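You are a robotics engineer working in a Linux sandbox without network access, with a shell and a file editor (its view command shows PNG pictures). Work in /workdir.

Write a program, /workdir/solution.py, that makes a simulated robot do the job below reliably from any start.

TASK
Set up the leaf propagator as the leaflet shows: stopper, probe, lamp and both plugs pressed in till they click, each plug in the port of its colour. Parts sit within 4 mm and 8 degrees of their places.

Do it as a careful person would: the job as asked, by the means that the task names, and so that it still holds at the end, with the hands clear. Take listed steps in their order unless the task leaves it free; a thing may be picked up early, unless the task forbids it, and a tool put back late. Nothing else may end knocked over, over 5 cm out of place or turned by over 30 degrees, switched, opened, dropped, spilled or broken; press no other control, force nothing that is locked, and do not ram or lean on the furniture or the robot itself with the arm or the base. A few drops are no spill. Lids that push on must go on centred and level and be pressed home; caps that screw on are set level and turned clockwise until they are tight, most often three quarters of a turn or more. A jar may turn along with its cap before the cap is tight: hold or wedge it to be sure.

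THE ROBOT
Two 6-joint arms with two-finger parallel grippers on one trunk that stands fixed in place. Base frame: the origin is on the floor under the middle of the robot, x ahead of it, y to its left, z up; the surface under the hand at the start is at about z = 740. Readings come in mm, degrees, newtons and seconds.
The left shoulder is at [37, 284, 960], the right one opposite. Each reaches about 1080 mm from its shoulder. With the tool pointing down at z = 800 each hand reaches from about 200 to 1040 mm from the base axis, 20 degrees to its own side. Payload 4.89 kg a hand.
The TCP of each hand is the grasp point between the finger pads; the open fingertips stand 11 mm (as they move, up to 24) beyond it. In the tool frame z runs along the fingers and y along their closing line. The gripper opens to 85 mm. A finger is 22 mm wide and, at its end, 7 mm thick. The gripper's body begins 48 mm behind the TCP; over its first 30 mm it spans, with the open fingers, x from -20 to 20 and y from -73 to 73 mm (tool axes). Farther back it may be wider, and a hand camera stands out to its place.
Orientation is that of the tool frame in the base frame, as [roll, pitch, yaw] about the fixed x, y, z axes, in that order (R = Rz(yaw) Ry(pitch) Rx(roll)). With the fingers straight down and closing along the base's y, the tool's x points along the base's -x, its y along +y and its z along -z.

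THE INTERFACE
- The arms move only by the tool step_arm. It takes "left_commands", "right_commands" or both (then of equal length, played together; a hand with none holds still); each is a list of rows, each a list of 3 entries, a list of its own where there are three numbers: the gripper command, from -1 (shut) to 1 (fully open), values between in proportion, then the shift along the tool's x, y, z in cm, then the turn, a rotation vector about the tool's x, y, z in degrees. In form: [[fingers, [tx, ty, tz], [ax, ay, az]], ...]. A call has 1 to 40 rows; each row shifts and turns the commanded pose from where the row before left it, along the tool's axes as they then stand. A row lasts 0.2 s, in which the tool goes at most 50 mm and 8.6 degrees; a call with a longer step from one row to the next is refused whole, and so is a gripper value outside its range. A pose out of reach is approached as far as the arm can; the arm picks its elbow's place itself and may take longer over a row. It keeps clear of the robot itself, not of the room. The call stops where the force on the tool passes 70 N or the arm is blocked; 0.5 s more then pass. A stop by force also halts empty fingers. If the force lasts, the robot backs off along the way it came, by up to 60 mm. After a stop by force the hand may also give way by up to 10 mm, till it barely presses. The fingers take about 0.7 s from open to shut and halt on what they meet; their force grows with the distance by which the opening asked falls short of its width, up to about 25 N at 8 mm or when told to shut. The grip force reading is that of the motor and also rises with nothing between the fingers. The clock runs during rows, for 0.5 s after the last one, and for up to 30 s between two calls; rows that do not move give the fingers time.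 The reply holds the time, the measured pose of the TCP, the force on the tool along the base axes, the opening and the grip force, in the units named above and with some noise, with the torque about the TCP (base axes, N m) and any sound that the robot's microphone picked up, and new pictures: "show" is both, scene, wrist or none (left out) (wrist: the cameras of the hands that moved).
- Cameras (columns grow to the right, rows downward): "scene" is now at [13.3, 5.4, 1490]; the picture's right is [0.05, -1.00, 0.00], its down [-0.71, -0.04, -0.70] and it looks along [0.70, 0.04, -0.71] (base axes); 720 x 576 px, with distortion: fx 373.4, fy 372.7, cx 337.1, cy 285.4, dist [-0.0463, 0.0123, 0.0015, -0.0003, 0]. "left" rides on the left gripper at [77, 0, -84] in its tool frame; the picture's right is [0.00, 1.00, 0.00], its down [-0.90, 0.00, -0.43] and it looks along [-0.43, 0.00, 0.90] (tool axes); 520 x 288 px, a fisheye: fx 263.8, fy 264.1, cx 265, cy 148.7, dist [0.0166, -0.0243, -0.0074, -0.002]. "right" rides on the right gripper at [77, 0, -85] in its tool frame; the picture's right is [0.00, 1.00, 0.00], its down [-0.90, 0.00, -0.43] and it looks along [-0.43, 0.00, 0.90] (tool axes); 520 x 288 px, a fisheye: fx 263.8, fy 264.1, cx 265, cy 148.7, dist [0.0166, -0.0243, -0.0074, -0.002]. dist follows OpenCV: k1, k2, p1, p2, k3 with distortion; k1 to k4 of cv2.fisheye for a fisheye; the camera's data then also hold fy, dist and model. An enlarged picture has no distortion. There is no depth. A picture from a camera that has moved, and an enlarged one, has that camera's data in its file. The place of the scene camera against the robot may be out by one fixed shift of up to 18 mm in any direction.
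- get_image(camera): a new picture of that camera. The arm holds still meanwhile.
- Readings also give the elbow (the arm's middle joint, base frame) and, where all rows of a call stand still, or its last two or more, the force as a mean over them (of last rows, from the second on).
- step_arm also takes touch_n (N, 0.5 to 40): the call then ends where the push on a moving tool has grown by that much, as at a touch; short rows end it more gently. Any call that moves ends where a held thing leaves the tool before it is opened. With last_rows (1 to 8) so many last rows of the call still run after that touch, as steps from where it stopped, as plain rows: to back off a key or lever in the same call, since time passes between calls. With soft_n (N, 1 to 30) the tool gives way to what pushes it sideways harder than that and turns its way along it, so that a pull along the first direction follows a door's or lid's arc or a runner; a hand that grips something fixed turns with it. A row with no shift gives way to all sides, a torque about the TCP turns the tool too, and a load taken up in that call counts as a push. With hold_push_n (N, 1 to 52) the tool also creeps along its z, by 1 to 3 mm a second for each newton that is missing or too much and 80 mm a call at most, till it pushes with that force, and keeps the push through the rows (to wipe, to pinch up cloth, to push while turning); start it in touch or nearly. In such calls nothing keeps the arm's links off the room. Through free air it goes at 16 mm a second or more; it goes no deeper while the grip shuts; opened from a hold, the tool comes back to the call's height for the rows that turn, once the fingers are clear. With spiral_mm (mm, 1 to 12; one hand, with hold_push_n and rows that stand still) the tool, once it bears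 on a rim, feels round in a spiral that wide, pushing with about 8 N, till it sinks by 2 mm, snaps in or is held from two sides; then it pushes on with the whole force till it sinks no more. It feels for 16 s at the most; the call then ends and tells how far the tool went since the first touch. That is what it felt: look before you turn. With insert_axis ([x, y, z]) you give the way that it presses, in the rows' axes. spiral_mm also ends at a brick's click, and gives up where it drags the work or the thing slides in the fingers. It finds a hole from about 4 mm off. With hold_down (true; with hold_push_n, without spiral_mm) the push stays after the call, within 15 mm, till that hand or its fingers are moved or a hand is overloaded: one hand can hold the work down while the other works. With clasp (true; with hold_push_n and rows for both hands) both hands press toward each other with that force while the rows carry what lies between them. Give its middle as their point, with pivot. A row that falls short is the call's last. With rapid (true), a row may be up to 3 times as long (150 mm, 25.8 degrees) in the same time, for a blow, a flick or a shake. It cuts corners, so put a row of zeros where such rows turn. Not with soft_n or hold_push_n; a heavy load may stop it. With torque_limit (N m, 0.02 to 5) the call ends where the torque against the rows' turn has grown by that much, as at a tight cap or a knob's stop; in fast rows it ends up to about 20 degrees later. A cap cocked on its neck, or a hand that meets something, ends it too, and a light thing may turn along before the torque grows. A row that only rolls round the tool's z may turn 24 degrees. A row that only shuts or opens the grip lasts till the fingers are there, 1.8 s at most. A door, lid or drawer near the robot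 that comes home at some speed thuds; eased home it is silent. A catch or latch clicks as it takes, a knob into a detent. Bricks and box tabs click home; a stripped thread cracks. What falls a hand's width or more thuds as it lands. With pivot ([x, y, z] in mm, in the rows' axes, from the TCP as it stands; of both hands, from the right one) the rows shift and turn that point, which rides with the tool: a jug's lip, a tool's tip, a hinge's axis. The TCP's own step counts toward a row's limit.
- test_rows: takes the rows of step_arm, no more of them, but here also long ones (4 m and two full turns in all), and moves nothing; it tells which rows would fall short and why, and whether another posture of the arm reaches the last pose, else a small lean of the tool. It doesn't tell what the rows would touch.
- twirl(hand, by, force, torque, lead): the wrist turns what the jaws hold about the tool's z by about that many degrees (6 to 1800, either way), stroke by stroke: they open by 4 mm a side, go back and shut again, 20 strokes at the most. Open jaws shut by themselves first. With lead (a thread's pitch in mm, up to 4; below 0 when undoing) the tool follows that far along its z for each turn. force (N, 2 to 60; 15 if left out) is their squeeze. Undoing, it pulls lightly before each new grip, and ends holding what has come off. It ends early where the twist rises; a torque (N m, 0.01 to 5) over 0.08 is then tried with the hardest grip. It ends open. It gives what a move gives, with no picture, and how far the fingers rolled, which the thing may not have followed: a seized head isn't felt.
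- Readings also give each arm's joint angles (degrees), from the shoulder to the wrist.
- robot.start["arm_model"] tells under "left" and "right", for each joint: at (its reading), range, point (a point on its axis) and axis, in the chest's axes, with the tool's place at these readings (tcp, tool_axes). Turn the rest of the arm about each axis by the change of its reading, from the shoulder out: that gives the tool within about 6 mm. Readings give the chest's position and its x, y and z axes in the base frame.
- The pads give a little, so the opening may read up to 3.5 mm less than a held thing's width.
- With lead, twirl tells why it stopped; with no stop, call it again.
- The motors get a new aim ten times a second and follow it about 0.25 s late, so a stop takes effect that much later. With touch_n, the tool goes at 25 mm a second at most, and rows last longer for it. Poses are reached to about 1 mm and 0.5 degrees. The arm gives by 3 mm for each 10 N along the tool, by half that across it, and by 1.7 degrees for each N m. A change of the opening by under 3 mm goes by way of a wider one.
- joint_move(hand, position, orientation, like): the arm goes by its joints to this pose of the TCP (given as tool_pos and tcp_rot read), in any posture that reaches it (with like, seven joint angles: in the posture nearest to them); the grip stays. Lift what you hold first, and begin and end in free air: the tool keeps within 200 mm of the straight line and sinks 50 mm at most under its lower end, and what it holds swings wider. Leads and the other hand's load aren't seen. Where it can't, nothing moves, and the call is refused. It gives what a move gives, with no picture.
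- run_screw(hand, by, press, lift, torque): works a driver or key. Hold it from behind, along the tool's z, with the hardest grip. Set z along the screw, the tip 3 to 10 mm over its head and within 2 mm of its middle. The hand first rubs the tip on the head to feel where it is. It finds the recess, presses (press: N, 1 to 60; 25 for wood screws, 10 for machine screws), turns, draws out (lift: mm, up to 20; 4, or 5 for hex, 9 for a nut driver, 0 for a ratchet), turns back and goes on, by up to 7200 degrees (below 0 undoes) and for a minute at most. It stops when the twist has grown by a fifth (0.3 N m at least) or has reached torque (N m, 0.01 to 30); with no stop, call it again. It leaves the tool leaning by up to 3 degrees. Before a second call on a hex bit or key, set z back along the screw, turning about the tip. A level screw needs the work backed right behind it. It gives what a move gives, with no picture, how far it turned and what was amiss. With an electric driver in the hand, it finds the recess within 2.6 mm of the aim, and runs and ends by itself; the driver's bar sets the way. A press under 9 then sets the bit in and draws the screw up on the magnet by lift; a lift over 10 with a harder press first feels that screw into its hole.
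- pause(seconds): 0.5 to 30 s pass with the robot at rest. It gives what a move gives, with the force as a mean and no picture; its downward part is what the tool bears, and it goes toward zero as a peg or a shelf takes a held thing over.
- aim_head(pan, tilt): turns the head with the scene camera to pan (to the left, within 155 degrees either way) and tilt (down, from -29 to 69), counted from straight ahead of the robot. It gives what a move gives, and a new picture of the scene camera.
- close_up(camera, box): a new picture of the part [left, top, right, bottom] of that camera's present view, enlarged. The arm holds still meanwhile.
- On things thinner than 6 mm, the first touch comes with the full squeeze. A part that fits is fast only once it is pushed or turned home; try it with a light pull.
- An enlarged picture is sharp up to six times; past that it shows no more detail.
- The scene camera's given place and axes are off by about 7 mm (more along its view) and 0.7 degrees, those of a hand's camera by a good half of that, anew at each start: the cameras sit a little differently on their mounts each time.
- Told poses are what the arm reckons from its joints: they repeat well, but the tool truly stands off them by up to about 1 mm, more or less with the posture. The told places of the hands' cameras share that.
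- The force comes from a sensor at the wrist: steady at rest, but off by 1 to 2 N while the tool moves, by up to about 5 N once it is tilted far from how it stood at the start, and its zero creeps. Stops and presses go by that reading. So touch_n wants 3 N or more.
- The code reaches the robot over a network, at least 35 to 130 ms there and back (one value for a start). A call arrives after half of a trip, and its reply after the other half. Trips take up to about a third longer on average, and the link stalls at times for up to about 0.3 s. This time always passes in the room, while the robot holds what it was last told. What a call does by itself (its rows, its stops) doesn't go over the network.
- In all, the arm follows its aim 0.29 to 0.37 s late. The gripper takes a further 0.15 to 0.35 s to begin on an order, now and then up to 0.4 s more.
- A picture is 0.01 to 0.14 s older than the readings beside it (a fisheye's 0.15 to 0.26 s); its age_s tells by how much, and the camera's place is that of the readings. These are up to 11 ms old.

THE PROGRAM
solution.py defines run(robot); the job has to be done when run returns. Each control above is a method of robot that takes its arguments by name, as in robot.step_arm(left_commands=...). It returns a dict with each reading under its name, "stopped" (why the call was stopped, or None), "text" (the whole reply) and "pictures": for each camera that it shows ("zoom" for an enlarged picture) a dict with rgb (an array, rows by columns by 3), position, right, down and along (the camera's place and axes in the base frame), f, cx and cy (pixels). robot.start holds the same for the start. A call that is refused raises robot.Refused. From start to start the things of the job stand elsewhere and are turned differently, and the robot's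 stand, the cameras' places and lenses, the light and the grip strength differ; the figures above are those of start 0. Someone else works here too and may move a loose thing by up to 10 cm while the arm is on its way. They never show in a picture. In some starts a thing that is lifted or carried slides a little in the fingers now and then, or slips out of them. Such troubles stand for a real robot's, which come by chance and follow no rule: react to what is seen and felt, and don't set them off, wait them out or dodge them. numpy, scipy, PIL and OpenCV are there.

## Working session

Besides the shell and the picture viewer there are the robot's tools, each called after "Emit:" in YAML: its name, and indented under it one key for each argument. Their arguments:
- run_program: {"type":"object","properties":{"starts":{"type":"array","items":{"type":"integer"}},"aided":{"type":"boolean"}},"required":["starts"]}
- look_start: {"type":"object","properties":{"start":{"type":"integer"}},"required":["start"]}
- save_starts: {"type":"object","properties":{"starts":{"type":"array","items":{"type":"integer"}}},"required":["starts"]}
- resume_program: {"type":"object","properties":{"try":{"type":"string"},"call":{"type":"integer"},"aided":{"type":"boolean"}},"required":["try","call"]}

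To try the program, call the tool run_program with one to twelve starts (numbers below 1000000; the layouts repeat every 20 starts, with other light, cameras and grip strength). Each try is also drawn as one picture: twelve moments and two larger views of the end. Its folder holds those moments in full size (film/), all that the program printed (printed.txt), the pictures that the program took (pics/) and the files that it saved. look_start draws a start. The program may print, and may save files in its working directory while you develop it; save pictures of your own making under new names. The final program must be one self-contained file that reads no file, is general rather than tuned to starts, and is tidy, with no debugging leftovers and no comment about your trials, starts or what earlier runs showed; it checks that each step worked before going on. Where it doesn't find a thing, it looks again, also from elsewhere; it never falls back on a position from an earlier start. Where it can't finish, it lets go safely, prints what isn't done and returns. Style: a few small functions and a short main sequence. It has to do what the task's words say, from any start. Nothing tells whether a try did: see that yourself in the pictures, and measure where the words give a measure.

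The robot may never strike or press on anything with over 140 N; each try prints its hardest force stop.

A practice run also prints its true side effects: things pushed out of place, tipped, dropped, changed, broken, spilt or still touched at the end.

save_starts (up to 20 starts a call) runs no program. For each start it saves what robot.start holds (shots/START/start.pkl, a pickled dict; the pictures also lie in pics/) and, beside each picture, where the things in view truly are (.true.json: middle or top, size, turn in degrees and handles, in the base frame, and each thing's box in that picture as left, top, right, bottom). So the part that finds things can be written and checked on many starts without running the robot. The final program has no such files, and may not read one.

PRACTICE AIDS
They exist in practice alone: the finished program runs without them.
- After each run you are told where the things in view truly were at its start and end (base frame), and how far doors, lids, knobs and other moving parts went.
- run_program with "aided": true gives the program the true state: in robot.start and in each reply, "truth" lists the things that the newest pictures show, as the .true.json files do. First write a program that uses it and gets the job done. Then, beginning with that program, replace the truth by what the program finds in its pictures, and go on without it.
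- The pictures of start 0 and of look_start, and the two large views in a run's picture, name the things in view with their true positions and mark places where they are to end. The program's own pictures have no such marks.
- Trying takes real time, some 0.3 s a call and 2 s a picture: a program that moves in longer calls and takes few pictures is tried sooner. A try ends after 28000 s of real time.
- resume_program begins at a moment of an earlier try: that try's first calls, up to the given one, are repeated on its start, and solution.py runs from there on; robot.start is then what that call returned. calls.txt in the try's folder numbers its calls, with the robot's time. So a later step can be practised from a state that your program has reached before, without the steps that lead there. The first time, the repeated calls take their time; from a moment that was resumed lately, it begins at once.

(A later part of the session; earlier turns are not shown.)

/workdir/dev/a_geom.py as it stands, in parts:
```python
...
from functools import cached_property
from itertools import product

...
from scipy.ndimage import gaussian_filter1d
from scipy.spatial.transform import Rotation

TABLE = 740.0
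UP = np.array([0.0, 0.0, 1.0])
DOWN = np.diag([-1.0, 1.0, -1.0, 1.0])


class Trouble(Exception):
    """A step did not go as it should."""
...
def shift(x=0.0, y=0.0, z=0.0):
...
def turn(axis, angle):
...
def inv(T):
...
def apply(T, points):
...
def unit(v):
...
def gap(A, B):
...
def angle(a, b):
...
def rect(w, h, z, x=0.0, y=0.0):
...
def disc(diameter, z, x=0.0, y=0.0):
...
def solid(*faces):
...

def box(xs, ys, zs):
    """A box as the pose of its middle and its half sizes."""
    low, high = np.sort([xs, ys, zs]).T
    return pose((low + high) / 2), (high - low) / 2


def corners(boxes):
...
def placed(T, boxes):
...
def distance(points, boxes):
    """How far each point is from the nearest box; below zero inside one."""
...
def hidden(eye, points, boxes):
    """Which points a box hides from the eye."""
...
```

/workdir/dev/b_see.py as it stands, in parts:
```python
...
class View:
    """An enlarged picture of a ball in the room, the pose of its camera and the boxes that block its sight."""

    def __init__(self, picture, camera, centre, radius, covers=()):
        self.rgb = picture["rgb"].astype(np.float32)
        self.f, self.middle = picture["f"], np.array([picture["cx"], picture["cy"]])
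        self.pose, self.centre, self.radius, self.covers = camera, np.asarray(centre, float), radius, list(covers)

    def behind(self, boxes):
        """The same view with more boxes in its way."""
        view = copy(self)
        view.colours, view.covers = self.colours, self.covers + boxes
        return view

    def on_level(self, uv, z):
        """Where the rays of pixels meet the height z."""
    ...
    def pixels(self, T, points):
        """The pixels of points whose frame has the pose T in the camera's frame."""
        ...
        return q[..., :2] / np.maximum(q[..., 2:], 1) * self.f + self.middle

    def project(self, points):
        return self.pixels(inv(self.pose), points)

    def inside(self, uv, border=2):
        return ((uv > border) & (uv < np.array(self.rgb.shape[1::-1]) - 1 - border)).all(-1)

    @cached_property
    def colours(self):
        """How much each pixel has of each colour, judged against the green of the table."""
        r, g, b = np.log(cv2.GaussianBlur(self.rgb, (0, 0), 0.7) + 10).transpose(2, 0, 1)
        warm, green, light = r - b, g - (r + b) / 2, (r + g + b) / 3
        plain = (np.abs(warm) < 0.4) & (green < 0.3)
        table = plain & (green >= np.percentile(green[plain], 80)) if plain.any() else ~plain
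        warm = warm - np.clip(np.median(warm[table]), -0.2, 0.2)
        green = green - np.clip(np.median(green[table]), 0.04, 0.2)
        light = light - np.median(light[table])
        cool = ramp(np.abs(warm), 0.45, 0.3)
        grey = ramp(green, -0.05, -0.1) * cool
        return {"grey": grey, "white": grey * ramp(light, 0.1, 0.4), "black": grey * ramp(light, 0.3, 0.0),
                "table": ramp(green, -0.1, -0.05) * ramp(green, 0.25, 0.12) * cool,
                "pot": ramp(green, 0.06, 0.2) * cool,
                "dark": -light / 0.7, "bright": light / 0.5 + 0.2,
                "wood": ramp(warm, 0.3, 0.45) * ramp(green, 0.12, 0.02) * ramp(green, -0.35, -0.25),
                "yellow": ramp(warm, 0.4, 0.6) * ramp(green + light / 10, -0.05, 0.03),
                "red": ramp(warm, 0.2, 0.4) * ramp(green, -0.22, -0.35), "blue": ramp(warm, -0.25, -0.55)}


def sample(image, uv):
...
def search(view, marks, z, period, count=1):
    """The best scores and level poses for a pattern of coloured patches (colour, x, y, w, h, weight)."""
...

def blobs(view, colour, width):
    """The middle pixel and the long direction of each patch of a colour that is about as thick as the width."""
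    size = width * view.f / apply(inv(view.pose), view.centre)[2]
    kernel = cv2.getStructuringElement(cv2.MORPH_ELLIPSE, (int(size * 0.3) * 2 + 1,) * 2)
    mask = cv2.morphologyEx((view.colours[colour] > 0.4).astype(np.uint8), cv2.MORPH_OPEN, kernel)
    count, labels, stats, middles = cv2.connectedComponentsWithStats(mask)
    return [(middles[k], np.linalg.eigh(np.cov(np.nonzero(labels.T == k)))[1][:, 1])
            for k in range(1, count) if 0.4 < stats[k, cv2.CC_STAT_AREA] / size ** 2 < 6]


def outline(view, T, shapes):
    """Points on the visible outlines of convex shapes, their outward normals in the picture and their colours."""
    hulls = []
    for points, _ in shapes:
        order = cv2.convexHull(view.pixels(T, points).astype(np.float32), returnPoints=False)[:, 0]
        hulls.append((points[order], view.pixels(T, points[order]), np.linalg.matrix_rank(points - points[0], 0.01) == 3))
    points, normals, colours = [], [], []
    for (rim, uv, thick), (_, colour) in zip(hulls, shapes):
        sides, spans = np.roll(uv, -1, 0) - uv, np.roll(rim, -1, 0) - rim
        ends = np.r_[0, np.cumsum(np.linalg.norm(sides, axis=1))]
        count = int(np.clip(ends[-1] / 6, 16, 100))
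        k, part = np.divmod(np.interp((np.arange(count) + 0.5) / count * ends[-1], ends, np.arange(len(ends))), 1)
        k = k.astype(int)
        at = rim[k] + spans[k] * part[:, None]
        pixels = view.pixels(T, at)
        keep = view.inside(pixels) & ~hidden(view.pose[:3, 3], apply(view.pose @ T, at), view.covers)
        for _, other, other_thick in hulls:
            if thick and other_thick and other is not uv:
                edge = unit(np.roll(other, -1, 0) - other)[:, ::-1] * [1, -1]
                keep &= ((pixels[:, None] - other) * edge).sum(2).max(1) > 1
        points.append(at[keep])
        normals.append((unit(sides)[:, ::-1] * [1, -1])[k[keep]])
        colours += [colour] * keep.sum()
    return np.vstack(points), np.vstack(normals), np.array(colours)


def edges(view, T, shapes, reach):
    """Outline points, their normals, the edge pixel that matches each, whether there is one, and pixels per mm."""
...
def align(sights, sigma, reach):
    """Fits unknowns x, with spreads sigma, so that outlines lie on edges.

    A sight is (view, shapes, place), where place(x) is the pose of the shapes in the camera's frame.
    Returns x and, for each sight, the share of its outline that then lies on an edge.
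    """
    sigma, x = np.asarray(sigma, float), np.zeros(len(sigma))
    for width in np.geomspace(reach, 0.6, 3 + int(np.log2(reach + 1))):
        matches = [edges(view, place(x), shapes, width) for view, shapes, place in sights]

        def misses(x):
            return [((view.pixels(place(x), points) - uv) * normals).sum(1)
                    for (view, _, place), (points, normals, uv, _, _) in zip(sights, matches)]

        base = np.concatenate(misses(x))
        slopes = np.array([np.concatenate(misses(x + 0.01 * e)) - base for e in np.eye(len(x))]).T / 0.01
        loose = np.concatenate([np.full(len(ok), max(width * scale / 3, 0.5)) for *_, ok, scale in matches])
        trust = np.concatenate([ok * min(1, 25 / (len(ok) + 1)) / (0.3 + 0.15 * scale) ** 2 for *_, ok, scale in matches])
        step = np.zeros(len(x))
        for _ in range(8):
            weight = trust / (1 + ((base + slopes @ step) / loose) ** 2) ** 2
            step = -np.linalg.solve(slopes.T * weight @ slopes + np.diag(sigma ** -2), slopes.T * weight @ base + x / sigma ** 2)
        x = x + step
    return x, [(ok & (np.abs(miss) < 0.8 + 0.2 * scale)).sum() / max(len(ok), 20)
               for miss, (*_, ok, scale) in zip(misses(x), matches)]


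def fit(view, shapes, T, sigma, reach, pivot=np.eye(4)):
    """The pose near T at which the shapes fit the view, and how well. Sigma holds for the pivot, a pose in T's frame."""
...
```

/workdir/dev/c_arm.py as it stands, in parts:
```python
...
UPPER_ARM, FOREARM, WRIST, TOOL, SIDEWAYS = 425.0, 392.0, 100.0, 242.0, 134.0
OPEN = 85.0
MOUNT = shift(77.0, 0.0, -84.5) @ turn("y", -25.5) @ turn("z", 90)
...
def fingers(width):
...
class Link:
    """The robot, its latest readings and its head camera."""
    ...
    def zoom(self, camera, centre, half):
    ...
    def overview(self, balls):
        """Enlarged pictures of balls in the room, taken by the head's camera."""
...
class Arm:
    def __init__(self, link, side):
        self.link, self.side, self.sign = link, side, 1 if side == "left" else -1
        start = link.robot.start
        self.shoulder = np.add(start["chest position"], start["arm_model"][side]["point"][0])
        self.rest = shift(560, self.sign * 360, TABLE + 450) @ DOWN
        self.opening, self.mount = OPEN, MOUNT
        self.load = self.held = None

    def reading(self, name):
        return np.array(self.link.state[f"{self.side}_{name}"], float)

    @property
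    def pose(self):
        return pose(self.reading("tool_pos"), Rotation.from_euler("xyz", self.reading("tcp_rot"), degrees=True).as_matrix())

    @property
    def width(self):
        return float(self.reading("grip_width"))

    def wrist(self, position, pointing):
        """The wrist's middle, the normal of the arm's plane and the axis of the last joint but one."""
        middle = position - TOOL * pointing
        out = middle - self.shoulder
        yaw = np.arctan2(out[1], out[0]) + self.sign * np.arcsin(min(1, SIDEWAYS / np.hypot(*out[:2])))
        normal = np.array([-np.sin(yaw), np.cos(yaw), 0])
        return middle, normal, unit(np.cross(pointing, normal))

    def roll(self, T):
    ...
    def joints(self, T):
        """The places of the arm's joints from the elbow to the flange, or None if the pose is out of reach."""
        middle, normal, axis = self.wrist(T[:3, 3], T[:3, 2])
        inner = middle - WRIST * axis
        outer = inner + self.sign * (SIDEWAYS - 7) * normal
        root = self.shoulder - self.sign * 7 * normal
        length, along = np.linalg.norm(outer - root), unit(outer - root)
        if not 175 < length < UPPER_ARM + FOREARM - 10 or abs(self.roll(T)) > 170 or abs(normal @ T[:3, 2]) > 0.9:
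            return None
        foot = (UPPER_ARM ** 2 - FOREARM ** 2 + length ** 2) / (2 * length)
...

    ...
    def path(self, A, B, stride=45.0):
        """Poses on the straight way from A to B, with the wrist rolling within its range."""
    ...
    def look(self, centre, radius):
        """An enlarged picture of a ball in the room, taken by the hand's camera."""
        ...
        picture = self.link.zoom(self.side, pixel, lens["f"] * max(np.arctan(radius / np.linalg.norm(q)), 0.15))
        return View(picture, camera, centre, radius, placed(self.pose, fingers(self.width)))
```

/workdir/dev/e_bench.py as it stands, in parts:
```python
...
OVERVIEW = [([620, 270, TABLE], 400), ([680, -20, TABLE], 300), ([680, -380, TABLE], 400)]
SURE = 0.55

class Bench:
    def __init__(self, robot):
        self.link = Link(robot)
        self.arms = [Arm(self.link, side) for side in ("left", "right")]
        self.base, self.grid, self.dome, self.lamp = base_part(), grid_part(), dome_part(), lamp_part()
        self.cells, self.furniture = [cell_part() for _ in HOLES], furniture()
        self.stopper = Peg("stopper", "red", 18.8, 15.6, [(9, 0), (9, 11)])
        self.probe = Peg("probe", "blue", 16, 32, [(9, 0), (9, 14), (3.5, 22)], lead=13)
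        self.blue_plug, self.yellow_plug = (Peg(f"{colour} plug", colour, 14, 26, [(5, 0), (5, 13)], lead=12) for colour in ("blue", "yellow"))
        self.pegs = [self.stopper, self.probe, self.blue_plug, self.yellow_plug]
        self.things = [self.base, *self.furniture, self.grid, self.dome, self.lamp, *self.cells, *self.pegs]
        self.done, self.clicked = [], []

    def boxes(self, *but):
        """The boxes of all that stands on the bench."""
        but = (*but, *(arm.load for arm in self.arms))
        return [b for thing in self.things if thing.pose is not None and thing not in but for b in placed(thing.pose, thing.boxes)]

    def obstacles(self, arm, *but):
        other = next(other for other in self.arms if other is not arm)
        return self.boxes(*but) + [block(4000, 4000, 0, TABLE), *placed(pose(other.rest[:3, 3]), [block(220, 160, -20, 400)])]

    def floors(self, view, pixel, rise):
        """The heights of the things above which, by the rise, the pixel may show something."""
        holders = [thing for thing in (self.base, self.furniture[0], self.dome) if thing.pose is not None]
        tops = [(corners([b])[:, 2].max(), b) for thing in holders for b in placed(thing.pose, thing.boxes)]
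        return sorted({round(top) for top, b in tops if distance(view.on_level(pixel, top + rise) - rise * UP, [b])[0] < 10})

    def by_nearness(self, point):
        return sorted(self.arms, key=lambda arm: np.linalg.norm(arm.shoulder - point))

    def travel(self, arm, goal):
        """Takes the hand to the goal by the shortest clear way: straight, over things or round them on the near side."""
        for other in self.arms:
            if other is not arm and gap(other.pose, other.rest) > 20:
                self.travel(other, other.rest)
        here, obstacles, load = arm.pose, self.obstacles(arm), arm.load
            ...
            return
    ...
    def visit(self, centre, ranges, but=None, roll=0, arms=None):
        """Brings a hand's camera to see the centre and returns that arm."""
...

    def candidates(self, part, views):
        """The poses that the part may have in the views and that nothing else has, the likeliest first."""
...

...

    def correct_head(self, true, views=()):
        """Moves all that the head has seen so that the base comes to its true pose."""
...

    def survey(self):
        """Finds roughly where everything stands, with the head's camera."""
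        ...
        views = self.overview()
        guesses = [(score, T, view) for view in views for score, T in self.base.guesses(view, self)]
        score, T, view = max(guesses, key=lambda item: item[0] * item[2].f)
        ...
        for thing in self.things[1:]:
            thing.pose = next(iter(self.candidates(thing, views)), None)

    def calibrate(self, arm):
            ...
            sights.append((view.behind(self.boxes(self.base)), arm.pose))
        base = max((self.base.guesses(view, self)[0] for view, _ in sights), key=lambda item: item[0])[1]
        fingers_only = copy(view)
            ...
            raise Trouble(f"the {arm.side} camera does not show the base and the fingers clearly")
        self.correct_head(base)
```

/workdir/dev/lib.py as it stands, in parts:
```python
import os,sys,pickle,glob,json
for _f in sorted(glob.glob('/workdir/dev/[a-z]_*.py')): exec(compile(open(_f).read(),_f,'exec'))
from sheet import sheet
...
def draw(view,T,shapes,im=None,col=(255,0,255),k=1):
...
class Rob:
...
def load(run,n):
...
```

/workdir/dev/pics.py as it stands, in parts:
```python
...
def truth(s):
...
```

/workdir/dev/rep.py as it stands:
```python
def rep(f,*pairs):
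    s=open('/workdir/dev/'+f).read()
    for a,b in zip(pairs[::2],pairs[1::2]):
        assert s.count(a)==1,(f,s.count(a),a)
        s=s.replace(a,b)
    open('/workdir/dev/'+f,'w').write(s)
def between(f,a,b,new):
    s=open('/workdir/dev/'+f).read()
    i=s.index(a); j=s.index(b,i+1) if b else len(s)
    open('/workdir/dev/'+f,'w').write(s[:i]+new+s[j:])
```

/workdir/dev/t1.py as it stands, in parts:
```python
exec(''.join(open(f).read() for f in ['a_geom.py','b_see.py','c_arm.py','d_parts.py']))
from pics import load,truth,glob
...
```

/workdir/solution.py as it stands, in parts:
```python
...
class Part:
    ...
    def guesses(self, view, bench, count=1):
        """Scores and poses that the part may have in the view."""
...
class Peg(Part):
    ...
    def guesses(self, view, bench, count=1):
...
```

```bash
cd /workdir/dev; mkdir -p old/v1; cp [a-f]_*.py debug.py old/v1/; python - <<'E'
from rep import *
rep('a_geom.py','from scipy.spatial.transform import Rotation','from scipy.spatial import ConvexHull\nfrom scipy.spatial.transform import Rotation',
'''DOWN = np.diag([-1.0, 1.0, -1.0, 1.0])
''','''DOWN = np.diag([-1.0, 1.0, -1.0, 1.0])
RANDOM = np.random.default_rng(1)
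''',
'''def box(xs, ys, zs):''','''def is_solid(points):
    return np.linalg.matrix_rank(points - points[0], 0.01) == 3


def surface(points, count):
    """Points spread evenly over a convex solid, each with its outward normal times its share of the area."""
    hull = ConvexHull(points)
    a, b, c = points[hull.simplices].transpose(1, 0, 2)
    areas = np.cumsum(np.linalg.norm(np.cross(b - a, c - a), axis=1) / 2)
    k = np.searchsorted(areas, (np.arange(count) + 0.5) / count * areas[-1])
    u, v = (np.arange(count)[:, None] * [0.7549, 0.5698] % 1).T[..., None]
    return a[k] + np.sqrt(u) * ((b - a)[k] + v * (c - b)[k]), hull.equations[k, :3] * areas[-1] / count


def box(xs, ys, zs):''')
rep('b_see.py',
'''    def __init__(self, picture, camera, centre, radius, covers=()):''','''    def __init__(self, picture, camera, centre, radius, covers=(), cast=None):''',
'''np.asarray(centre, float), radius, list(covers)
''','''np.asarray(centre, float), radius, list(covers)
        r, g, b = np.log(cv2.GaussianBlur(self.rgb, (0, 0), 0.7) + 10).transpose(2, 0, 1)
        self.warm, self.green, self.light = r - b, g - (r + b) / 2, (r + g + b) / 3
        plain = (np.abs(self.warm) < 0.4) & (self.green < 0.3)
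        self.table = plain & (self.green >= np.percentile(self.green[plain], 80)) if plain.any() else ~plain
        self.cast = cast or (np.clip(np.median(self.warm[self.table]), -0.2, 0.2), np.clip(np.median(self.green[self.table]), 0.04, 0.2))
''')
between('b_see.py','        r, g, b = np.log(cv2.GaussianBlur(self.rgb, (0, 0), 0.7) + 10).transpose(2, 0, 1)\n        warm, green','        cool = ramp','''        warm, green, light = self.warm - self.cast[0], self.green - self.cast[1], self.light - np.median(self.light[self.table])
''')
between('b_see.py','def blobs(','def outline(','''def blobs(mask, thickness, most):
    """The middles of the largest patches of a mask that are thick enough and have no more than the given area."""
    kernel = cv2.getStructuringElement(cv2.MORPH_ELLIPSE, (int(thickness / 2) * 2 + 1,) * 2)
    _, _, stats, middles = cv2.connectedComponentsWithStats(cv2.morphologyEx(mask.astype(np.uint8), cv2.MORPH_OPEN, kernel))
    areas = stats[1:, cv2.CC_STAT_AREA]
    return [middles[k + 1] for k in np.argsort(-areas) if most / 20 < areas[k] < most][:3]


def hunt(view, part, floor, known):
    """Poses in which the part, resting on the floor in any attitude, covers a patch of its colour that no known shape explains."""
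    scale = view.f / apply(inv(view.pose), view.centre)[2]
    gains = {colour: 2 * view.colours[colour] - 1 for colour, _, _ in part.coat}
    for points, colour in known:
        if colour in gains and apply(inv(view.pose), points)[:, 2].min() > 20:
            rim = cv2.convexHull(view.project(points).astype(np.int32))
            cv2.polylines(cv2.fillConvexPoly(gains[colour], rim, 0.0), [rim], True, 0.0, int(4 * scale) + 1)
    colour, coated, normals = part.coat[0]
    middle, eye = coated.mean(0), view.pose[:3, 3]
    feet = np.vstack([points for _, points, _ in part.coat] + [points for points, _ in part.shapes + part.paint])
    feet, area = feet[::len(feet) // 150 + 1], np.linalg.norm(normals, axis=1).sum() / 4

    def judge(turns, places):
        R = turns.as_matrix()
        points = (feet - middle) @ R.transpose(0, 2, 1) + places[:, None]
        heights = floor(points)
        in_hole = (R[:, 2, 2, None] > 0.95) & (feet[:, 2] < 0) & (heights > TABLE + 20)
        places[:, 2] += np.where(in_hole, -np.inf, heights - points[..., 2]).max(1)
        score = 0
        for colour, points, normals in part.coat:
            rays = (points - middle) @ R.transpose(0, 2, 1) + (places - eye)[:, None]
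            facing = np.maximum(-np.einsum("ijk,ijk->ij", normals @ R.transpose(0, 2, 1), rays), 0) / (rays ** 2).sum(2) ** 1.5
            score += (facing * sample(gains[colour], view.project(rays + eye))).sum(1) * (view.f / scale) ** 2 / area
        return score

    found = []
    for pixel in blobs(gains[colour] > 0, 6 * scale, 5 * area * scale ** 2):
        spots = np.vstack([view.on_level(pixel, TABLE + z) for z in range(2, 190, 3)])
        spots = spots[(np.abs(spots[:, 2] - floor(spots) - part.size * 0.7) < part.size * 0.7) & ~hidden(eye, spots, view.covers)]
        if not len(spots):
            continue
        places, rests = RANDOM.choice(spots, 1200), RANDOM.choice([T[:3, :3] for T in part.rests], 1200)
        turns = Rotation.from_rotvec(RANDOM.uniform(0, 2 * np.pi, (1200, 1)) * UP) * Rotation.from_matrix(rests)
        best = np.argsort(-judge(turns, places))[:40]
        turns, places = turns[best], places[best]
        for spread in np.geomspace(1, 0.1, 16):
            steps = RANDOM.normal(0, spread, (40, 10, 6)) * (RANDOM.random((40, 10, 6)) < 0.5) * (np.arange(10) > 0)[:, None]
            parents = np.repeat(np.arange(40), 10)
            turns = Rotation.from_rotvec(steps.reshape(-1, 6)[:, 3:] * 0.25) * turns[parents]
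            places = places[parents] + steps.reshape(-1, 6)[:, :3] * (2 + part.size / 10)
            scores = judge(turns, places)
            best = (scores - places[:, 2] * 0.3 / part.size).reshape(40, 10).argmax(1) + np.arange(40) * 10
            turns, places, scores = turns[best], places[best], scores[best]
        distinct = []
        for k in np.argsort(-scores):
            T = pose(places[k], turns[k].as_matrix()) @ pose(-middle)
            if scores[k] > 0.1 and all(angle(T[:3, 2], other[:3, 2]) > 25 or gap(T, other) > part.size / 2 for other in distinct):
                distinct.append(T)
        found += distinct[:5]
    return found


''')
rep('b_see.py','np.linalg.matrix_rank(points - points[0], 0.01) == 3))','is_solid(points)))',
'''        keep = view.inside(pixels) & ~hidden(view.pose[:3, 3], apply(view.pose @ T, at), view.covers)
''','''        keep = view.inside(pixels) & ~hidden(view.pose[:3, 3], apply(view.pose @ T, at), view.covers) & (thick or inv(T)[2, 3] > rim[0, 2])
''',
'''    sigma, x = np.asarray(sigma, float), np.zeros(len(sigma))
''','''    sigma, x = np.r_[sigma, 0.3], np.zeros(len(sigma) + 1)  # the last unknown is how much all outlines swell
''',
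'''        matches = [edges(view, place(x), shapes, width) for view, shapes, place in sights]
''','''        matches = [edges(view, place(x[:-1]), shapes, width) for view, shapes, place in sights]
''',
'''            return [((view.pixels(place(x), points) - uv) * normals).sum(1)
                    for (view, _, place), (points, normals, uv, _, _) in zip(sights, matches)]
''','''            return [((view.pixels(place(x[:-1]), points) - uv) * normals).sum(1) + x[-1] * scale
                    for (view, _, place), (points, normals, uv, _, scale) in zip(sights, matches)]
''',
'''    return x, [(ok & (np.abs(miss) < 0.8 + 0.2 * scale)).sum() / max(len(ok), 20)
               for miss, (*_, ok, scale) in zip(misses(x), matches)]
''','''    x[-1] = np.clip(x[-1], -0.3, 0.3)
    return x[:-1], [(ok & (np.abs(miss) < 0.8 + 0.2 * scale)).sum() / max(len(ok), 20)
                    for miss, (*_, ok, scale) in zip(misses(x), matches)]
''')
rep('c_arm.py','self.opening, self.mount = OPEN, MOUNT','self.opening, self.mount, self.cast = OPEN, MOUNT, None',
'placed(self.pose, fingers(self.width)))','placed(self.pose, fingers(self.width)), self.cast)',
'''        if not 175 < length < UPPER_ARM + FOREARM - 10 or abs(self.roll(T)) > 170 or abs(normal @ T[:3, 2]) > 0.9:''',
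'''        if not 175 < length < UPPER_ARM + FOREARM - 10 or middle[0] < 280 or abs(self.roll(T)) > 170 or abs(normal @ T[:3, 2]) > 0.9:''',
'''    def wrist(self, position''','''    @property
    def holding(self):
        return self.load is not None and self.load.width * 0.6 - 2 < self.width < self.opened - 4

    def sees(self, point):
        q = apply(inv(self.pose @ self.mount), point)
        return q[2] < 320 and angle(q, UP) < 24

    def wrist(self, position''')
E
cat > d_parts.py <<'E'
# ---------------------------------------------------------------- the parts

SIDES = ((1, 0), (0, 1), (-1, 0), (0, -1))
WELL, SOCKET, BLUE_PORT, YELLOW_PORT = (-35.25, -13.55), (-35.25, 76.6), (78.1, -43.6), (78.1, 31.6)
FLOOR, LEDGE, DECK, VENT = 12.0, 22.0, 30.0, 71.0
HOLES = [(31 * a, 31 * b) for a, b in product((-1, 1), repeat=2)]
UPRIGHT, LYING = np.eye(4), turn("y", -90)


def around(colour, out, along, across, weight, skew=0):
    """Four like patches about the middle of a pattern."""
    return [(colour, a * out - b * skew, b * out + a * skew, *((across, along) if a else (along, across)), weight) for a, b in SIDES]


def block(w, h, low, high, x=0.0, y=0.0):
    return box((x - w / 2, x + w / 2), (y - h / 2, y + h / 2), (low, high))


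def from_above(tips, spins, leans):
    """Poses of the fingertips that come down on each of the tip poses, turned and leaning in each way."""
    return [T @ turn("z", spin) @ shift(z=11 * np.sin(np.radians(abs(lean))) / 2) @ DOWN @ turn("y", lean)
            for T, spin, lean in product(tips, spins, leans)]


@dataclass(eq=False)
class Part:
    """A thing on the bench. Its frame is upright, with the origin on the face that it rests on when it is in place."""
    name: str
    boxes: list
    marks: list = ()                # its pattern of colours, as seen from above
    level: float = 0.0              # the height of that pattern over the bench
    period: tuple = (0, 360)        # the turns under which it looks different
    shapes: tuple = ()              # its outlines, each with the colour inside it
    paint: tuple = ()               # its coloured solids
    rests: tuple = (UPRIGHT,)       # the attitudes in which it may lie
    tips: list = ()                 # where the fingertips may take it
    depth: float = 0.0              # how far it sinks into its place
    clicks: bool = False
    tied: object = None             # the part at the other end of its lead
    pose: np.ndarray = None

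    @cached_property
    def size(self):
        return np.linalg.norm(np.ptp(corners(self.boxes), axis=0)) / 2

    @cached_property
    def coat(self):
        """For each of its colours, points on its surface and their normals."""
        pieces = [(colour, *surface(points, 300 // len(self.paint))) for points, colour in self.paint]
        return [(colour, *(np.vstack([piece[k] for piece in pieces if piece[0] == colour]) for k in (1, 2)))
                for colour in dict.fromkeys(colour for _, colour in self.paint)]

    @property
    def middle(self):
        points = corners(self.boxes)
        return apply(self.pose, (points.min(0) + points.max(0)) / 2)

    def standing(self, view, count=1):
        """Scores and poses that the part may have if it stands on the bench."""
        found = search(view, self.marks, TABLE + self.level, self.period, count) if self.marks else []
        return [(score, T @ shift(z=-self.level)) for score, T in found]

    def settle(self, view, T):
        """The pose near T that fits the view, and how well it does."""
        tilt = 1.5 if T[2, 2] > 0.998 else 6
        pivot = pose(corners(self.boxes).mean(0), T[:3, :3].T)
        return fit(view, self.shapes, T, [6, 6, 1, tilt, tilt, 8], 4 + self.size / 25, pivot)

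    def orient(self, view):
        """Settles what the outlines leave open about the pose."""

    def holds(self):
        """Poses of the fingertips on the part, each with the part's width there."""
        return self.tips

    def spins(self):
        """The turns that make no difference in its place."""
        return range(0, 360, self.period[1])


class Peg(Part):
    """A round handle with a pin. If it stands, its lead leaves it along its x; if it lies, x is up."""

    def __init__(self, name, colour, width, length, pin, lead=None):
        thick, depth = max(d for d, _ in pin), max(z for _, z in pin)
        handle = solid(disc(width - 2, 0), disc(width, 1.2), disc(width, length - 1.4), disc(width - 2.6, length))
        super().__init__(name, [block(width * 0.85, width * 0.85, 0, length), block(thick, thick, -depth, 0)], depth=depth, clicks=True,
                         shapes=((handle, colour), (solid(*(disc(d, -z) for d, z in pin)), "any")), paint=((handle, colour),),
                         rests=(UPRIGHT, LYING, LYING, turn("y", 180)))
        self.colour, self.width, self.length, self.lead = colour, width, length, lead

    def orient(self, view):
        turns = [self.pose @ turn("z", spin) for spin in range(0, 360, 3)]
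        if abs(self.pose[2, 2]) < 0.8:
            self.pose = max(turns, key=lambda T: T[2, 0])
        elif self.lead:
            line = np.linspace([self.width, 0, self.lead], [self.width + 14, 0, self.lead - 2], 8)
            self.pose = turns[sample(view.colours[self.colour], view.project(np.array([apply(T, line) for T in turns]))).sum(1).argmax()]

    def holds(self):
        spins = (-30, -15, 0, 15, 30, 150, 165, 180, 195, 210) if self.lead else range(0, 360, 20)
        if self.pose[2, 2] > 0.8:
            tips = from_above([shift(z=max(5, self.length - 20))], spins, (0, -20, 20, -35, 35))
        elif self.pose[2, 2] < -0.8:
            tips = from_above([shift(z=self.length - 4) @ turn("x", 180)], spins, (-45, 45))
        else:
            sink, edge = self.width / 2 - 1.5, self.lead + 3 if self.lead else 2
            tips = [slanted(sink, edge, lean) for lean in (25, 35, 45, 55)]
            tips += from_above([shift(1.5 - sink, 0, self.length - 7) @ turn("y", 90)], (0, 180), (0, -20, 20, -40, 40, -55, 55))
        return [(T, self.width) for T in tips]

    def spins(self):
        return range(0, 360, 20)


def slanted(drop, edge, lean):
    """Fingertips that lean back over a lying peg: they sink by drop below its axis and end at edge on it."""
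    sine, cosine = np.sin(np.radians(lean)), np.cos(np.radians(lean))
    corner = pose([-drop, 0, edge + drop * cosine / sine], np.array([[0, 0, -1], [0, -1, 0], [-1, 0, 0]]))
    return corner @ turn("y", lean) @ shift(8.5)


def wide(width, tips):
    return [(T, width) for T in tips]


def base_part():
    x, y = WELL
    return Part("base", [block(226, 183, 0, FLOOR), box((-113, x - 60), (-91.5, 91.5), (0, DECK)), box((x + 60, 113), (-91.5, 91.5), (0, DECK)),
                         box((-113, 113), (-91.5, y - 60), (0, DECK)), box((-113, 113), (y + 60, 91.5), (0, DECK))],
                [("white", 0, 0, 220, 176, 1), ("blue", *BLUE_PORT, 14, 14, 0.5), ("yellow", *YELLOW_PORT, 14, 14, 0.5),
                 ("white", 0, 100, 220, 12, -0.3), ("white", 122, 0, 12, 176, -0.3), ("white", -122, 0, 12, 176, -0.3)], DECK,
                shapes=((rect(226, 183, DECK), "bright"), (rect(135, 135, DECK, *WELL), "any"), (rect(16.8, 10.5, DECK, *SOCKET), "any"),
                        (disc(21.6, DECK, *BLUE_PORT), "blue"), (disc(21.6, DECK, *YELLOW_PORT), "yellow")))


def grid_part():
    bars = [placed(turn("z", spin), [block(116, thick, 0, 20, 0, y)])[0] for spin in (0, 90) for y, thick in ((-54.25, 7.5), (0, 23), (54.25, 7.5))]
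    return Part("grid", bars,
                around("grey", 30, 16, 50, 1) + around("black", 54, 112, 6, 0.5) + around("black", 70, 112, 12, -0.7)
                + around("black", 31, 34, 34, -0.3, 31), 20, (0, 90),
                shapes=((rect(116, 116, 20), "any"), *((rect(39, 39, 20, *hole), "any") for hole in HOLES)),
                paint=tuple((corners([bar]), "black") for bar in bars), depth=DECK - FLOOR,
                tips=wide(23, from_above([turn("z", spin) @ shift(31, 0, 5) for spin in range(0, 360, 90)], (0, 180), (0, -15, 15, -30, 30))))


def cell_part():
    pot = (solid(rect(40, 40, 40), rect(32, 32, 0)), "pot")
    tips = from_above([shift(z=25)], range(0, 360, 90), (0, -20, 20)) + from_above([shift(z=22)], range(0, 360, 90), (-40, 40, -55, 55, -90, 90, -135, 135))
    cell = Part("cell", [block(40, 40, 20, 44), block(35, 35, 0, 20), block(30, 30, 44, 49)],
                [("table", 0, 0, 34, 34, -3), ("pot", 0, 0, 64, 64, 2), ("pot", 0, 0, 24, 24, -2)]
                + around("dark", 14, 7, 7, 1) + around("bright", 9, 8, 8, 1, 9), 42, (0, 90),
                shapes=(pot, (rect(37.3, 37.3, 40), "dark")), paint=(pot,), rests=(UPRIGHT, turn("y", -84.3), turn("y", -84.3), turn("y", 180)),
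                tips=wide(40, tips), depth=20)
    normals = cell.coat[0][2]
    normals[unit(normals)[:, 2] > 0.9] = 0
    return cell


def dome_part():
    rings = tuple((solid(disc(21, VENT, x), disc(21, 62, x)), colour) for x, colour in ((-40, "red"), (40, "blue")))
    return Part("dome", [block(132, 132, 0, 62), block(31, 12, 62, 80), block(18, 18, 62, VENT, -40), block(18, 18, 62, VENT, 40)],
                [("red", -40, 0, 20, 20, 1), ("blue", 40, 0, 20, 20, 1), ("white", 0, 0, 28, 10, 0.3)], 70,
                shapes=((rect(131.6, 131.6, 62), "any"), *rings, (disc(9.7, VENT, -40), "any"), (disc(9.7, VENT, 40), "any")), paint=rings,
                tips=wide(12, from_above([shift(z=65)], (0, 180), (0, -20, 20))), depth=40)


def lamp_part():
    post, head, tenon = block(21.4, 14, 0, 149.7), block(32.8, 116, 136.6, 149.6, 0, -66.3), block(16, 10, -20, 0)
    shapes = tuple((corners([piece]), "yellow") for piece in (post, head, tenon))
    tips = wide(21.4, from_above([shift(0, 3, 122)], (90, 270), (0, -20, 20)) + from_above([shift(0, 0, 90)], (90, 270), (-45, 45, -90, 90)))
    tips += wide(14, from_above([shift(z=z) for z in (60, 90)], (0, 180), (-45, 45, -60, 60, -90, 90)))
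    return Part("lamp", [post, head, tenon], shapes=shapes, paint=shapes[:2], tips=tips, depth=20, clicks=True,
                rests=(UPRIGHT, turn("y", -87), turn("y", 87), turn("x", -90), turn("x", 180)))


def furniture():
    """The parts block, the leaflet and the wall along the bench's right edge."""
    wood = [("wood", x, y, 64, 36, 1) for x in (-102, -34, 34, 102) for y in (-20, 20)]
    wood += [("wood", 0, s * 62, 270, 16, -2) for s in (-1, 1)] + [("wood", s * 155, 0, 16, 76, -2) for s in (-1, 1)]
    paper = [("grey", 0, 14, 410, 22, 1), ("grey", 0, -10, 410, 16, -1), ("table", -228, 30, 24, 60, 0.3),
             ("grey", -195, 14, 24, 22, 0.3), ("grey", 0, 100, 380, 100, 0.5)]
    wall, edge = [box((-1500, 1500), (5, 300), (-100, 1000))], [("table", 0, -16, 300, 28, 1), ("table", 0, 16, 300, 28, -1), ("grey", 0, 16, 300, 28, 1)]
    return [Part("parts block", [block(275, 80, 0, 32)], wood, 16, (-180, 0), shapes=((corners([block(275, 80, 0, 32)]), "wood"),)),
            Part("leaflet", placed(turn("x", -27), [box((-215, 215), (0, 40), (0, 300))]), paper, 0, (-130, -50)),
            Part("wall", wall, edge, 0, (174, 187))]


E
python - <<'E'
import sys; sys.path.insert(0,'/workdir/dev')
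from rep import *
rep('b_see.py','''    feet = np.vstack([points for _, points, _ in part.coat] + [points for points, _ in part.shapes + part.paint])
    feet, area = feet[::len(feet) // 150 + 1], np.linalg.norm(normals, axis=1).sum() / 4
''','''    feet, area = part.feet, np.linalg.norm(normals, axis=1).sum() / 4
''')
rep('d_parts.py','''    @property
    def middle(self):''','''    @cached_property
    def feet(self):
        """Points with which it may touch what it rests on."""
        solids = [points for points, _ in self.shapes if is_solid(points)] if self.rests[1:] else [corners([b]) for b in self.boxes]
        return np.vstack([np.vstack([points[::len(points) // 50 + 1], surface(points, 120 // len(solids))[0]]) for points in solids])

    @property
    def middle(self):''')
rep('c_arm.py','''        return self.load is not None and self.load.width * 0.6 - 2 < self.width < self.opened - 4
''','''        return self.load is not None and self.width > 7
''')
between('e_bench.py','class Bench:','    def by_nearness','''class Bench:
    def __init__(self, robot):
        self.link = Link(robot)
        self.arms = [Arm(self.link, side) for side in ("left", "right")]
        self.base, self.grid, self.dome, self.lamp = base_part(), grid_part(), dome_part(), lamp_part()
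        self.cells, self.furniture = [cell_part() for _ in HOLES], furniture()
        self.stopper = Peg("stopper", "red", 18.8, 16, [(9, 0), (9, 11)])
        self.probe = Peg("probe", "blue", 16, 32, [(9, 0), (9, 14), (3.5, 22)], lead=13)
        self.blue_plug, self.yellow_plug = (Peg(f"{colour} plug", colour, 14, 26, [(5, 0), (5, 13)], lead=12) for colour in ("blue", "yellow"))
        for a, b in ((self.probe, self.blue_plug), (self.lamp, self.yellow_plug)):
            a.tied, b.tied = b, a
        self.pegs = [self.stopper, self.probe, self.blue_plug, self.yellow_plug]
        self.things = [self.base, *self.furniture, self.grid, self.dome, self.lamp, *self.cells, *self.pegs]
        self.done, self.clicked = [], []

    def standing(self, *but):
        """All that is known to stand on the bench."""
        but = (*but, *(arm.load for arm in self.arms))
        return [thing for thing in self.things if thing.pose is not None and thing not in but]

    def boxes(self, *but):
        return [b for thing in self.standing(*but) for b in placed(thing.pose, thing.boxes)]

    def obstacles(self, arm, *but):
        other = next(other for other in self.arms if other is not arm)
        return self.boxes(*but) + [block(4000, 4000, 0, TABLE), *placed(pose(other.rest[:3, 3]), [block(220, 160, -20, 400)])]

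    def floor(self, part):
        """A function that gives, for points, the height of what the part would rest on there."""
        heights = np.full((1400, 1800), TABLE, np.float32)
        tops = [corners([(middle, half - [1, 1, 0])]) for middle, half in self.boxes(part, self.lamp, *self.pegs, *self.furniture[1:])]
        for points in sorted(tops, key=lambda points: points[:, 2].max()):
            cv2.fillConvexPoly(heights, cv2.convexHull((points[:, 1::-1] + [900, 0]).astype(np.int32)), float(np.sort(points[:, 2])[4:].mean()))
        return lambda points: heights[points[..., 0].astype(int).clip(0, 1399), (points[..., 1] + 900).astype(int).clip(0, 1799)]

''')
between('e_bench.py','    def candidates(','    def correct_head','''    def guesses(self, part, view):
        """Lists of poses that the part may have in the view: first standing on the bench, then in any attitude."""
        yield [T for score, T in part.standing(view, 5 if part in self.cells else 1) if score > 0.2]
        if part.paint:
            known = [(apply(thing.pose, points), colour) for thing in self.standing(part) for points, colour in thing.shapes]
            yield hunt(view, part, self.floor(part), known)

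    def vacant(self, part, T):
        """Whether nothing else is where the part would be."""
        return distance(apply(T, corners(part.boxes[:1]).mean(0, keepdims=True)), self.boxes(part, *self.furniture[1:]))[0] > 2

    def match(self, part, view, known=()):
        """How well the part fits the view at best, and its pose then."""
        view, best = view.behind(self.boxes(part)), (0, None)
        for bonus, poses in zip((0.1, 0.05, 0), chain([known], self.guesses(part, view))):
            fits = [part.settle(view, T) for T in poses]
            best = max([best] + [(share + bonus, T) for T, share in fits if self.vacant(part, T)], key=lambda item: item[0])
            if best[0] > 0.8:
                break
        return best

    def recognise(self, part, view, least):
        """Sets the part's pose to the one that fits the view best; tells whether any does."""
        share, T = self.match(part, view, [part.pose])
        if share >= least:
            part.pose = T
            part.orient(view)
        return share >= least

    def check(self, arm, part):
        """Looks at the part from where the hand is, closely and if need be more widely; tells whether it is there."""
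        if self.recognise(part, arm.look(part.middle, part.size + 20), SURE):
            return True
        return (self.recognise(part, arm.look(part.middle, part.size + 120), 0.35)
                and self.recognise(part, arm.look(part.middle, part.size + 20), SURE))

    def spot(self, part, views):
        """The likeliest pose of the part in wide views, or None."""
        if part.marks:
            found = [guess for view in views for guess in part.standing(view, 5 if part in self.cells else 1)]
            score, T = max([item for item in found if not part.paint or self.vacant(part, item[1])], key=lambda item: item[0], default=(0, None))
            if score > 0.25 or not part.paint:
                return T
        share, T = max((self.match(part, view) for view in views), key=lambda item: item[0])
        return T if share > 0.35 else None

    def traces(self, part):
        """Poses at which to look for the part: the last known one, then what wider and wider looks suggest."""
        near = next(thing.middle for thing in (part, self.furniture[0], self.base) if thing.pose is not None) * [1, 1, 0] + (TABLE + 20) * UP
        yield part.pose
        sweep = [self.base.pose[:3, 3] + [x, y, 0] for x, y in product((170, 0, -170), (-440, -220, 0, 220, 440))]
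        for k, centre in enumerate([near] + sorted(sweep, key=lambda spot: np.linalg.norm(spot - near))):
            with suppress(Trouble):
                yield self.match(part, self.visit(centre, (340, 420), part, RANDOM.uniform(-90, 90)).look(centre, 190))[1]
            if k == 0:
                yield self.spot(part, self.overview())

    def find(self, part):
        """Finds the part's pose with a hand's camera."""
        if part.pose is not None and any(arm.sees(part.middle) and self.check(arm, part) for arm in self.arms):
            return
        for T in self.traces(part):
            if T is not None:
                part.pose = T
                with suppress(Trouble):
                    if self.check(self.visit(part.middle, (190 + part.size, 260 + part.size), part), part):
                        return
        part.pose = None
        raise Trouble(f"the {part.name} is nowhere to be seen")

    def spare(self, part):
        """Poses for the part on a free spot of the bench nearby, each with a cost."""
        spots = self.base.pose[:3, 3] + [(x, y, 20) for x in range(-220, 200, 20) for y in range(-420, 420, 20)]
        cost = np.linalg.norm(spots - part.middle, axis=1) / 100 - np.minimum(distance(spots, self.boxes(part)) - part.size, 90) / 15
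        if part.tied and part.tied.pose is not None:
            cost += np.maximum(np.linalg.norm(spots - part.tied.middle, axis=1) - 280, 0) / 20
        found = []
        for (k, rest), yaw in product(enumerate(part.rests[part.clicks:3]), range(0, 360, 30)):
            T = turn("z", yaw) @ rest
            points = apply(T, part.feet)
            T = shift(*(spots[cost.argmin()] - points.mean(0))[:2], TABLE - points[:, 2].min()) @ T
            found.append((5 * (T[2, 2] < 0.9) * (2 + T[0, 2]), T))
        return found

''')
rep('e_bench.py','for score, T in self.base.guesses(view, self)]','for score, T in self.base.standing(view)]','thing.pose = next(iter(self.candidates(thing, views)), None)','thing.pose = self.spot(thing, views)',
 'self.base.guesses(view, self)[0] for','self.base.standing(view)[0] for',
 '''        self.correct_head(base)
''','''        self.correct_head(base)
        arm.cast = tuple(np.mean([view.cast for view, _ in sights], 0))
''')
rep('a_geom.py','from itertools import product','from itertools import chain, product')
E
cat > t4.py <<'E'
from lib import *
import time
def zooms(s):
    if s<10:
        return [pics.load(f) for f in sorted(glob.glob(f'../runs/006_start{s}/pics/*zoom.png'))[:3]]
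    l=pickle.load(open(f'../runs/010_start{32 if s==12 else s}/log.pkl','rb')); return [l[k] for k in('left','mid','right')]
NAMES={'grid':'cell grid','cell':'leaf cutting cell','dome':'clear dome','lamp':'grow lamp','stopper':'vent stopper','probe':'blue probe','base':'propagator base'}
def surveyed(s):
    b=Bench(Rob(s)); ds=zooms(s); tr=pics.truth(s)
    vs=[View(d,pose(d['position'],np.array([d[k] for k in('right','down','along')]).T),*ball) for d,ball in zip(ds,OVERVIEW)]
    b.overview=lambda:vs
    for a in b.arms: a.reach=lambda T:None
    t=time.time(); b.survey(); t=time.time()-t
    c=tr['propagator base'][0]['centre'] if 'propagator base' in tr else [749,-15]
    out=f'{s} {t:.0f}s'
    b.correct_head(shift(c[0],c[1],740)@turn('z',-90),vs)
    for p in b.things[1:]:
        if p.pose is None: out+=f' {p.name}:NONE'; continue
        ts=tr.get(NAMES.get(p.name,p.name))
        if ts:
            e=min(np.linalg.norm(p.middle-t['centre']) for t in ts); out+=f' {p.name} {e:.0f}'
            if p.clicks: out+=f'/{angle(p.pose[:3,2],UP):.0f}'
    print(out,flush=True); pickle.dump([t.pose for t in b.things],open(f'/tmp/lay{s}.pkl','wb'))
    im=None
    for p in [b.lamp,*b.pegs,b.furniture[0]]:
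        if p.pose is not None: im=draw(vs[2],p.pose,p.shapes,im)
    cv2.imwrite(f'/tmp/lay{s}.png',im)
if __name__=='__main__':
  for s in map(int,sys.argv[1:]): surveyed(s)
E
export OMP_NUM_THREADS=1; (python t4.py 0 1 2 3 4 & python t4.py 12 13 15 17 18; wait)
```

```text
0 27s parts block 2 grid 1 dome 5 lamp 1/2 cell 2 cell 2 cell 3 cell 2 stopper 10/91 probe 2/83 blue plug 13/178 yellow plug 13/157
12 29s grid 1 dome 5 lamp 2/2 cell 2 cell 3 cell 3 cell 3 stopper 11/85 probe 205/147 blue plug:NONE yellow plug 331/164
1 25s parts block 6 grid 1 dome 3 lamp 3/1 cell 7 cell 2 cell 3 cell 2 stopper 9/96 probe 20/95 blue plug 13/171 yellow plug:NONE
13 26s parts block 7 grid 4 dome 3 lamp 3/2 cell 2 cell 1 cell 1 cell 2 stopper 11/87 probe 21/105 blue plug 11/90 yellow plug 21/29
2 28s parts block 5 grid 1 dome 2 lamp 1/2 cell 2 cell 2 cell 1 cell 1 stopper 9/90 probe 3/85 blue plug 1/0 yellow plug 202/162
15 30s parts block 3 grid 4 dome 3 lamp 3/2 cell 1 cell 2 cell 1 cell 3 stopper 10/88 probe 149/153 blue plug 156/90 yellow plug 4/10
3 27s parts block 5 grid 5 dome 1 lamp 31/4 cell 3 cell 3 cell 7 cell 6 stopper 12/173 probe 1/89 blue plug 2/84 yellow plug 3/11
17 27s parts block 8 grid 2 dome 4 lamp 1/2 cell 2 cell 2 cell 2 cell 6 stopper 10/90 probe 1/83 blue plug 1/92 yellow plug 16/16
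4 26s parts block 4 grid 2 dome 4 lamp 4/2 cell 2 cell 1 cell 2 cell 488 stopper 12/178 probe 2/78 blue plug 1/92 yellow plug 13/178
18 23s parts block 5 grid 4 dome 3 lamp 4/2 cell 1 cell 2 cell 3 cell 1 stopper 12/177 probe 143/151 blue plug:NONE yellow plug 11/88
```

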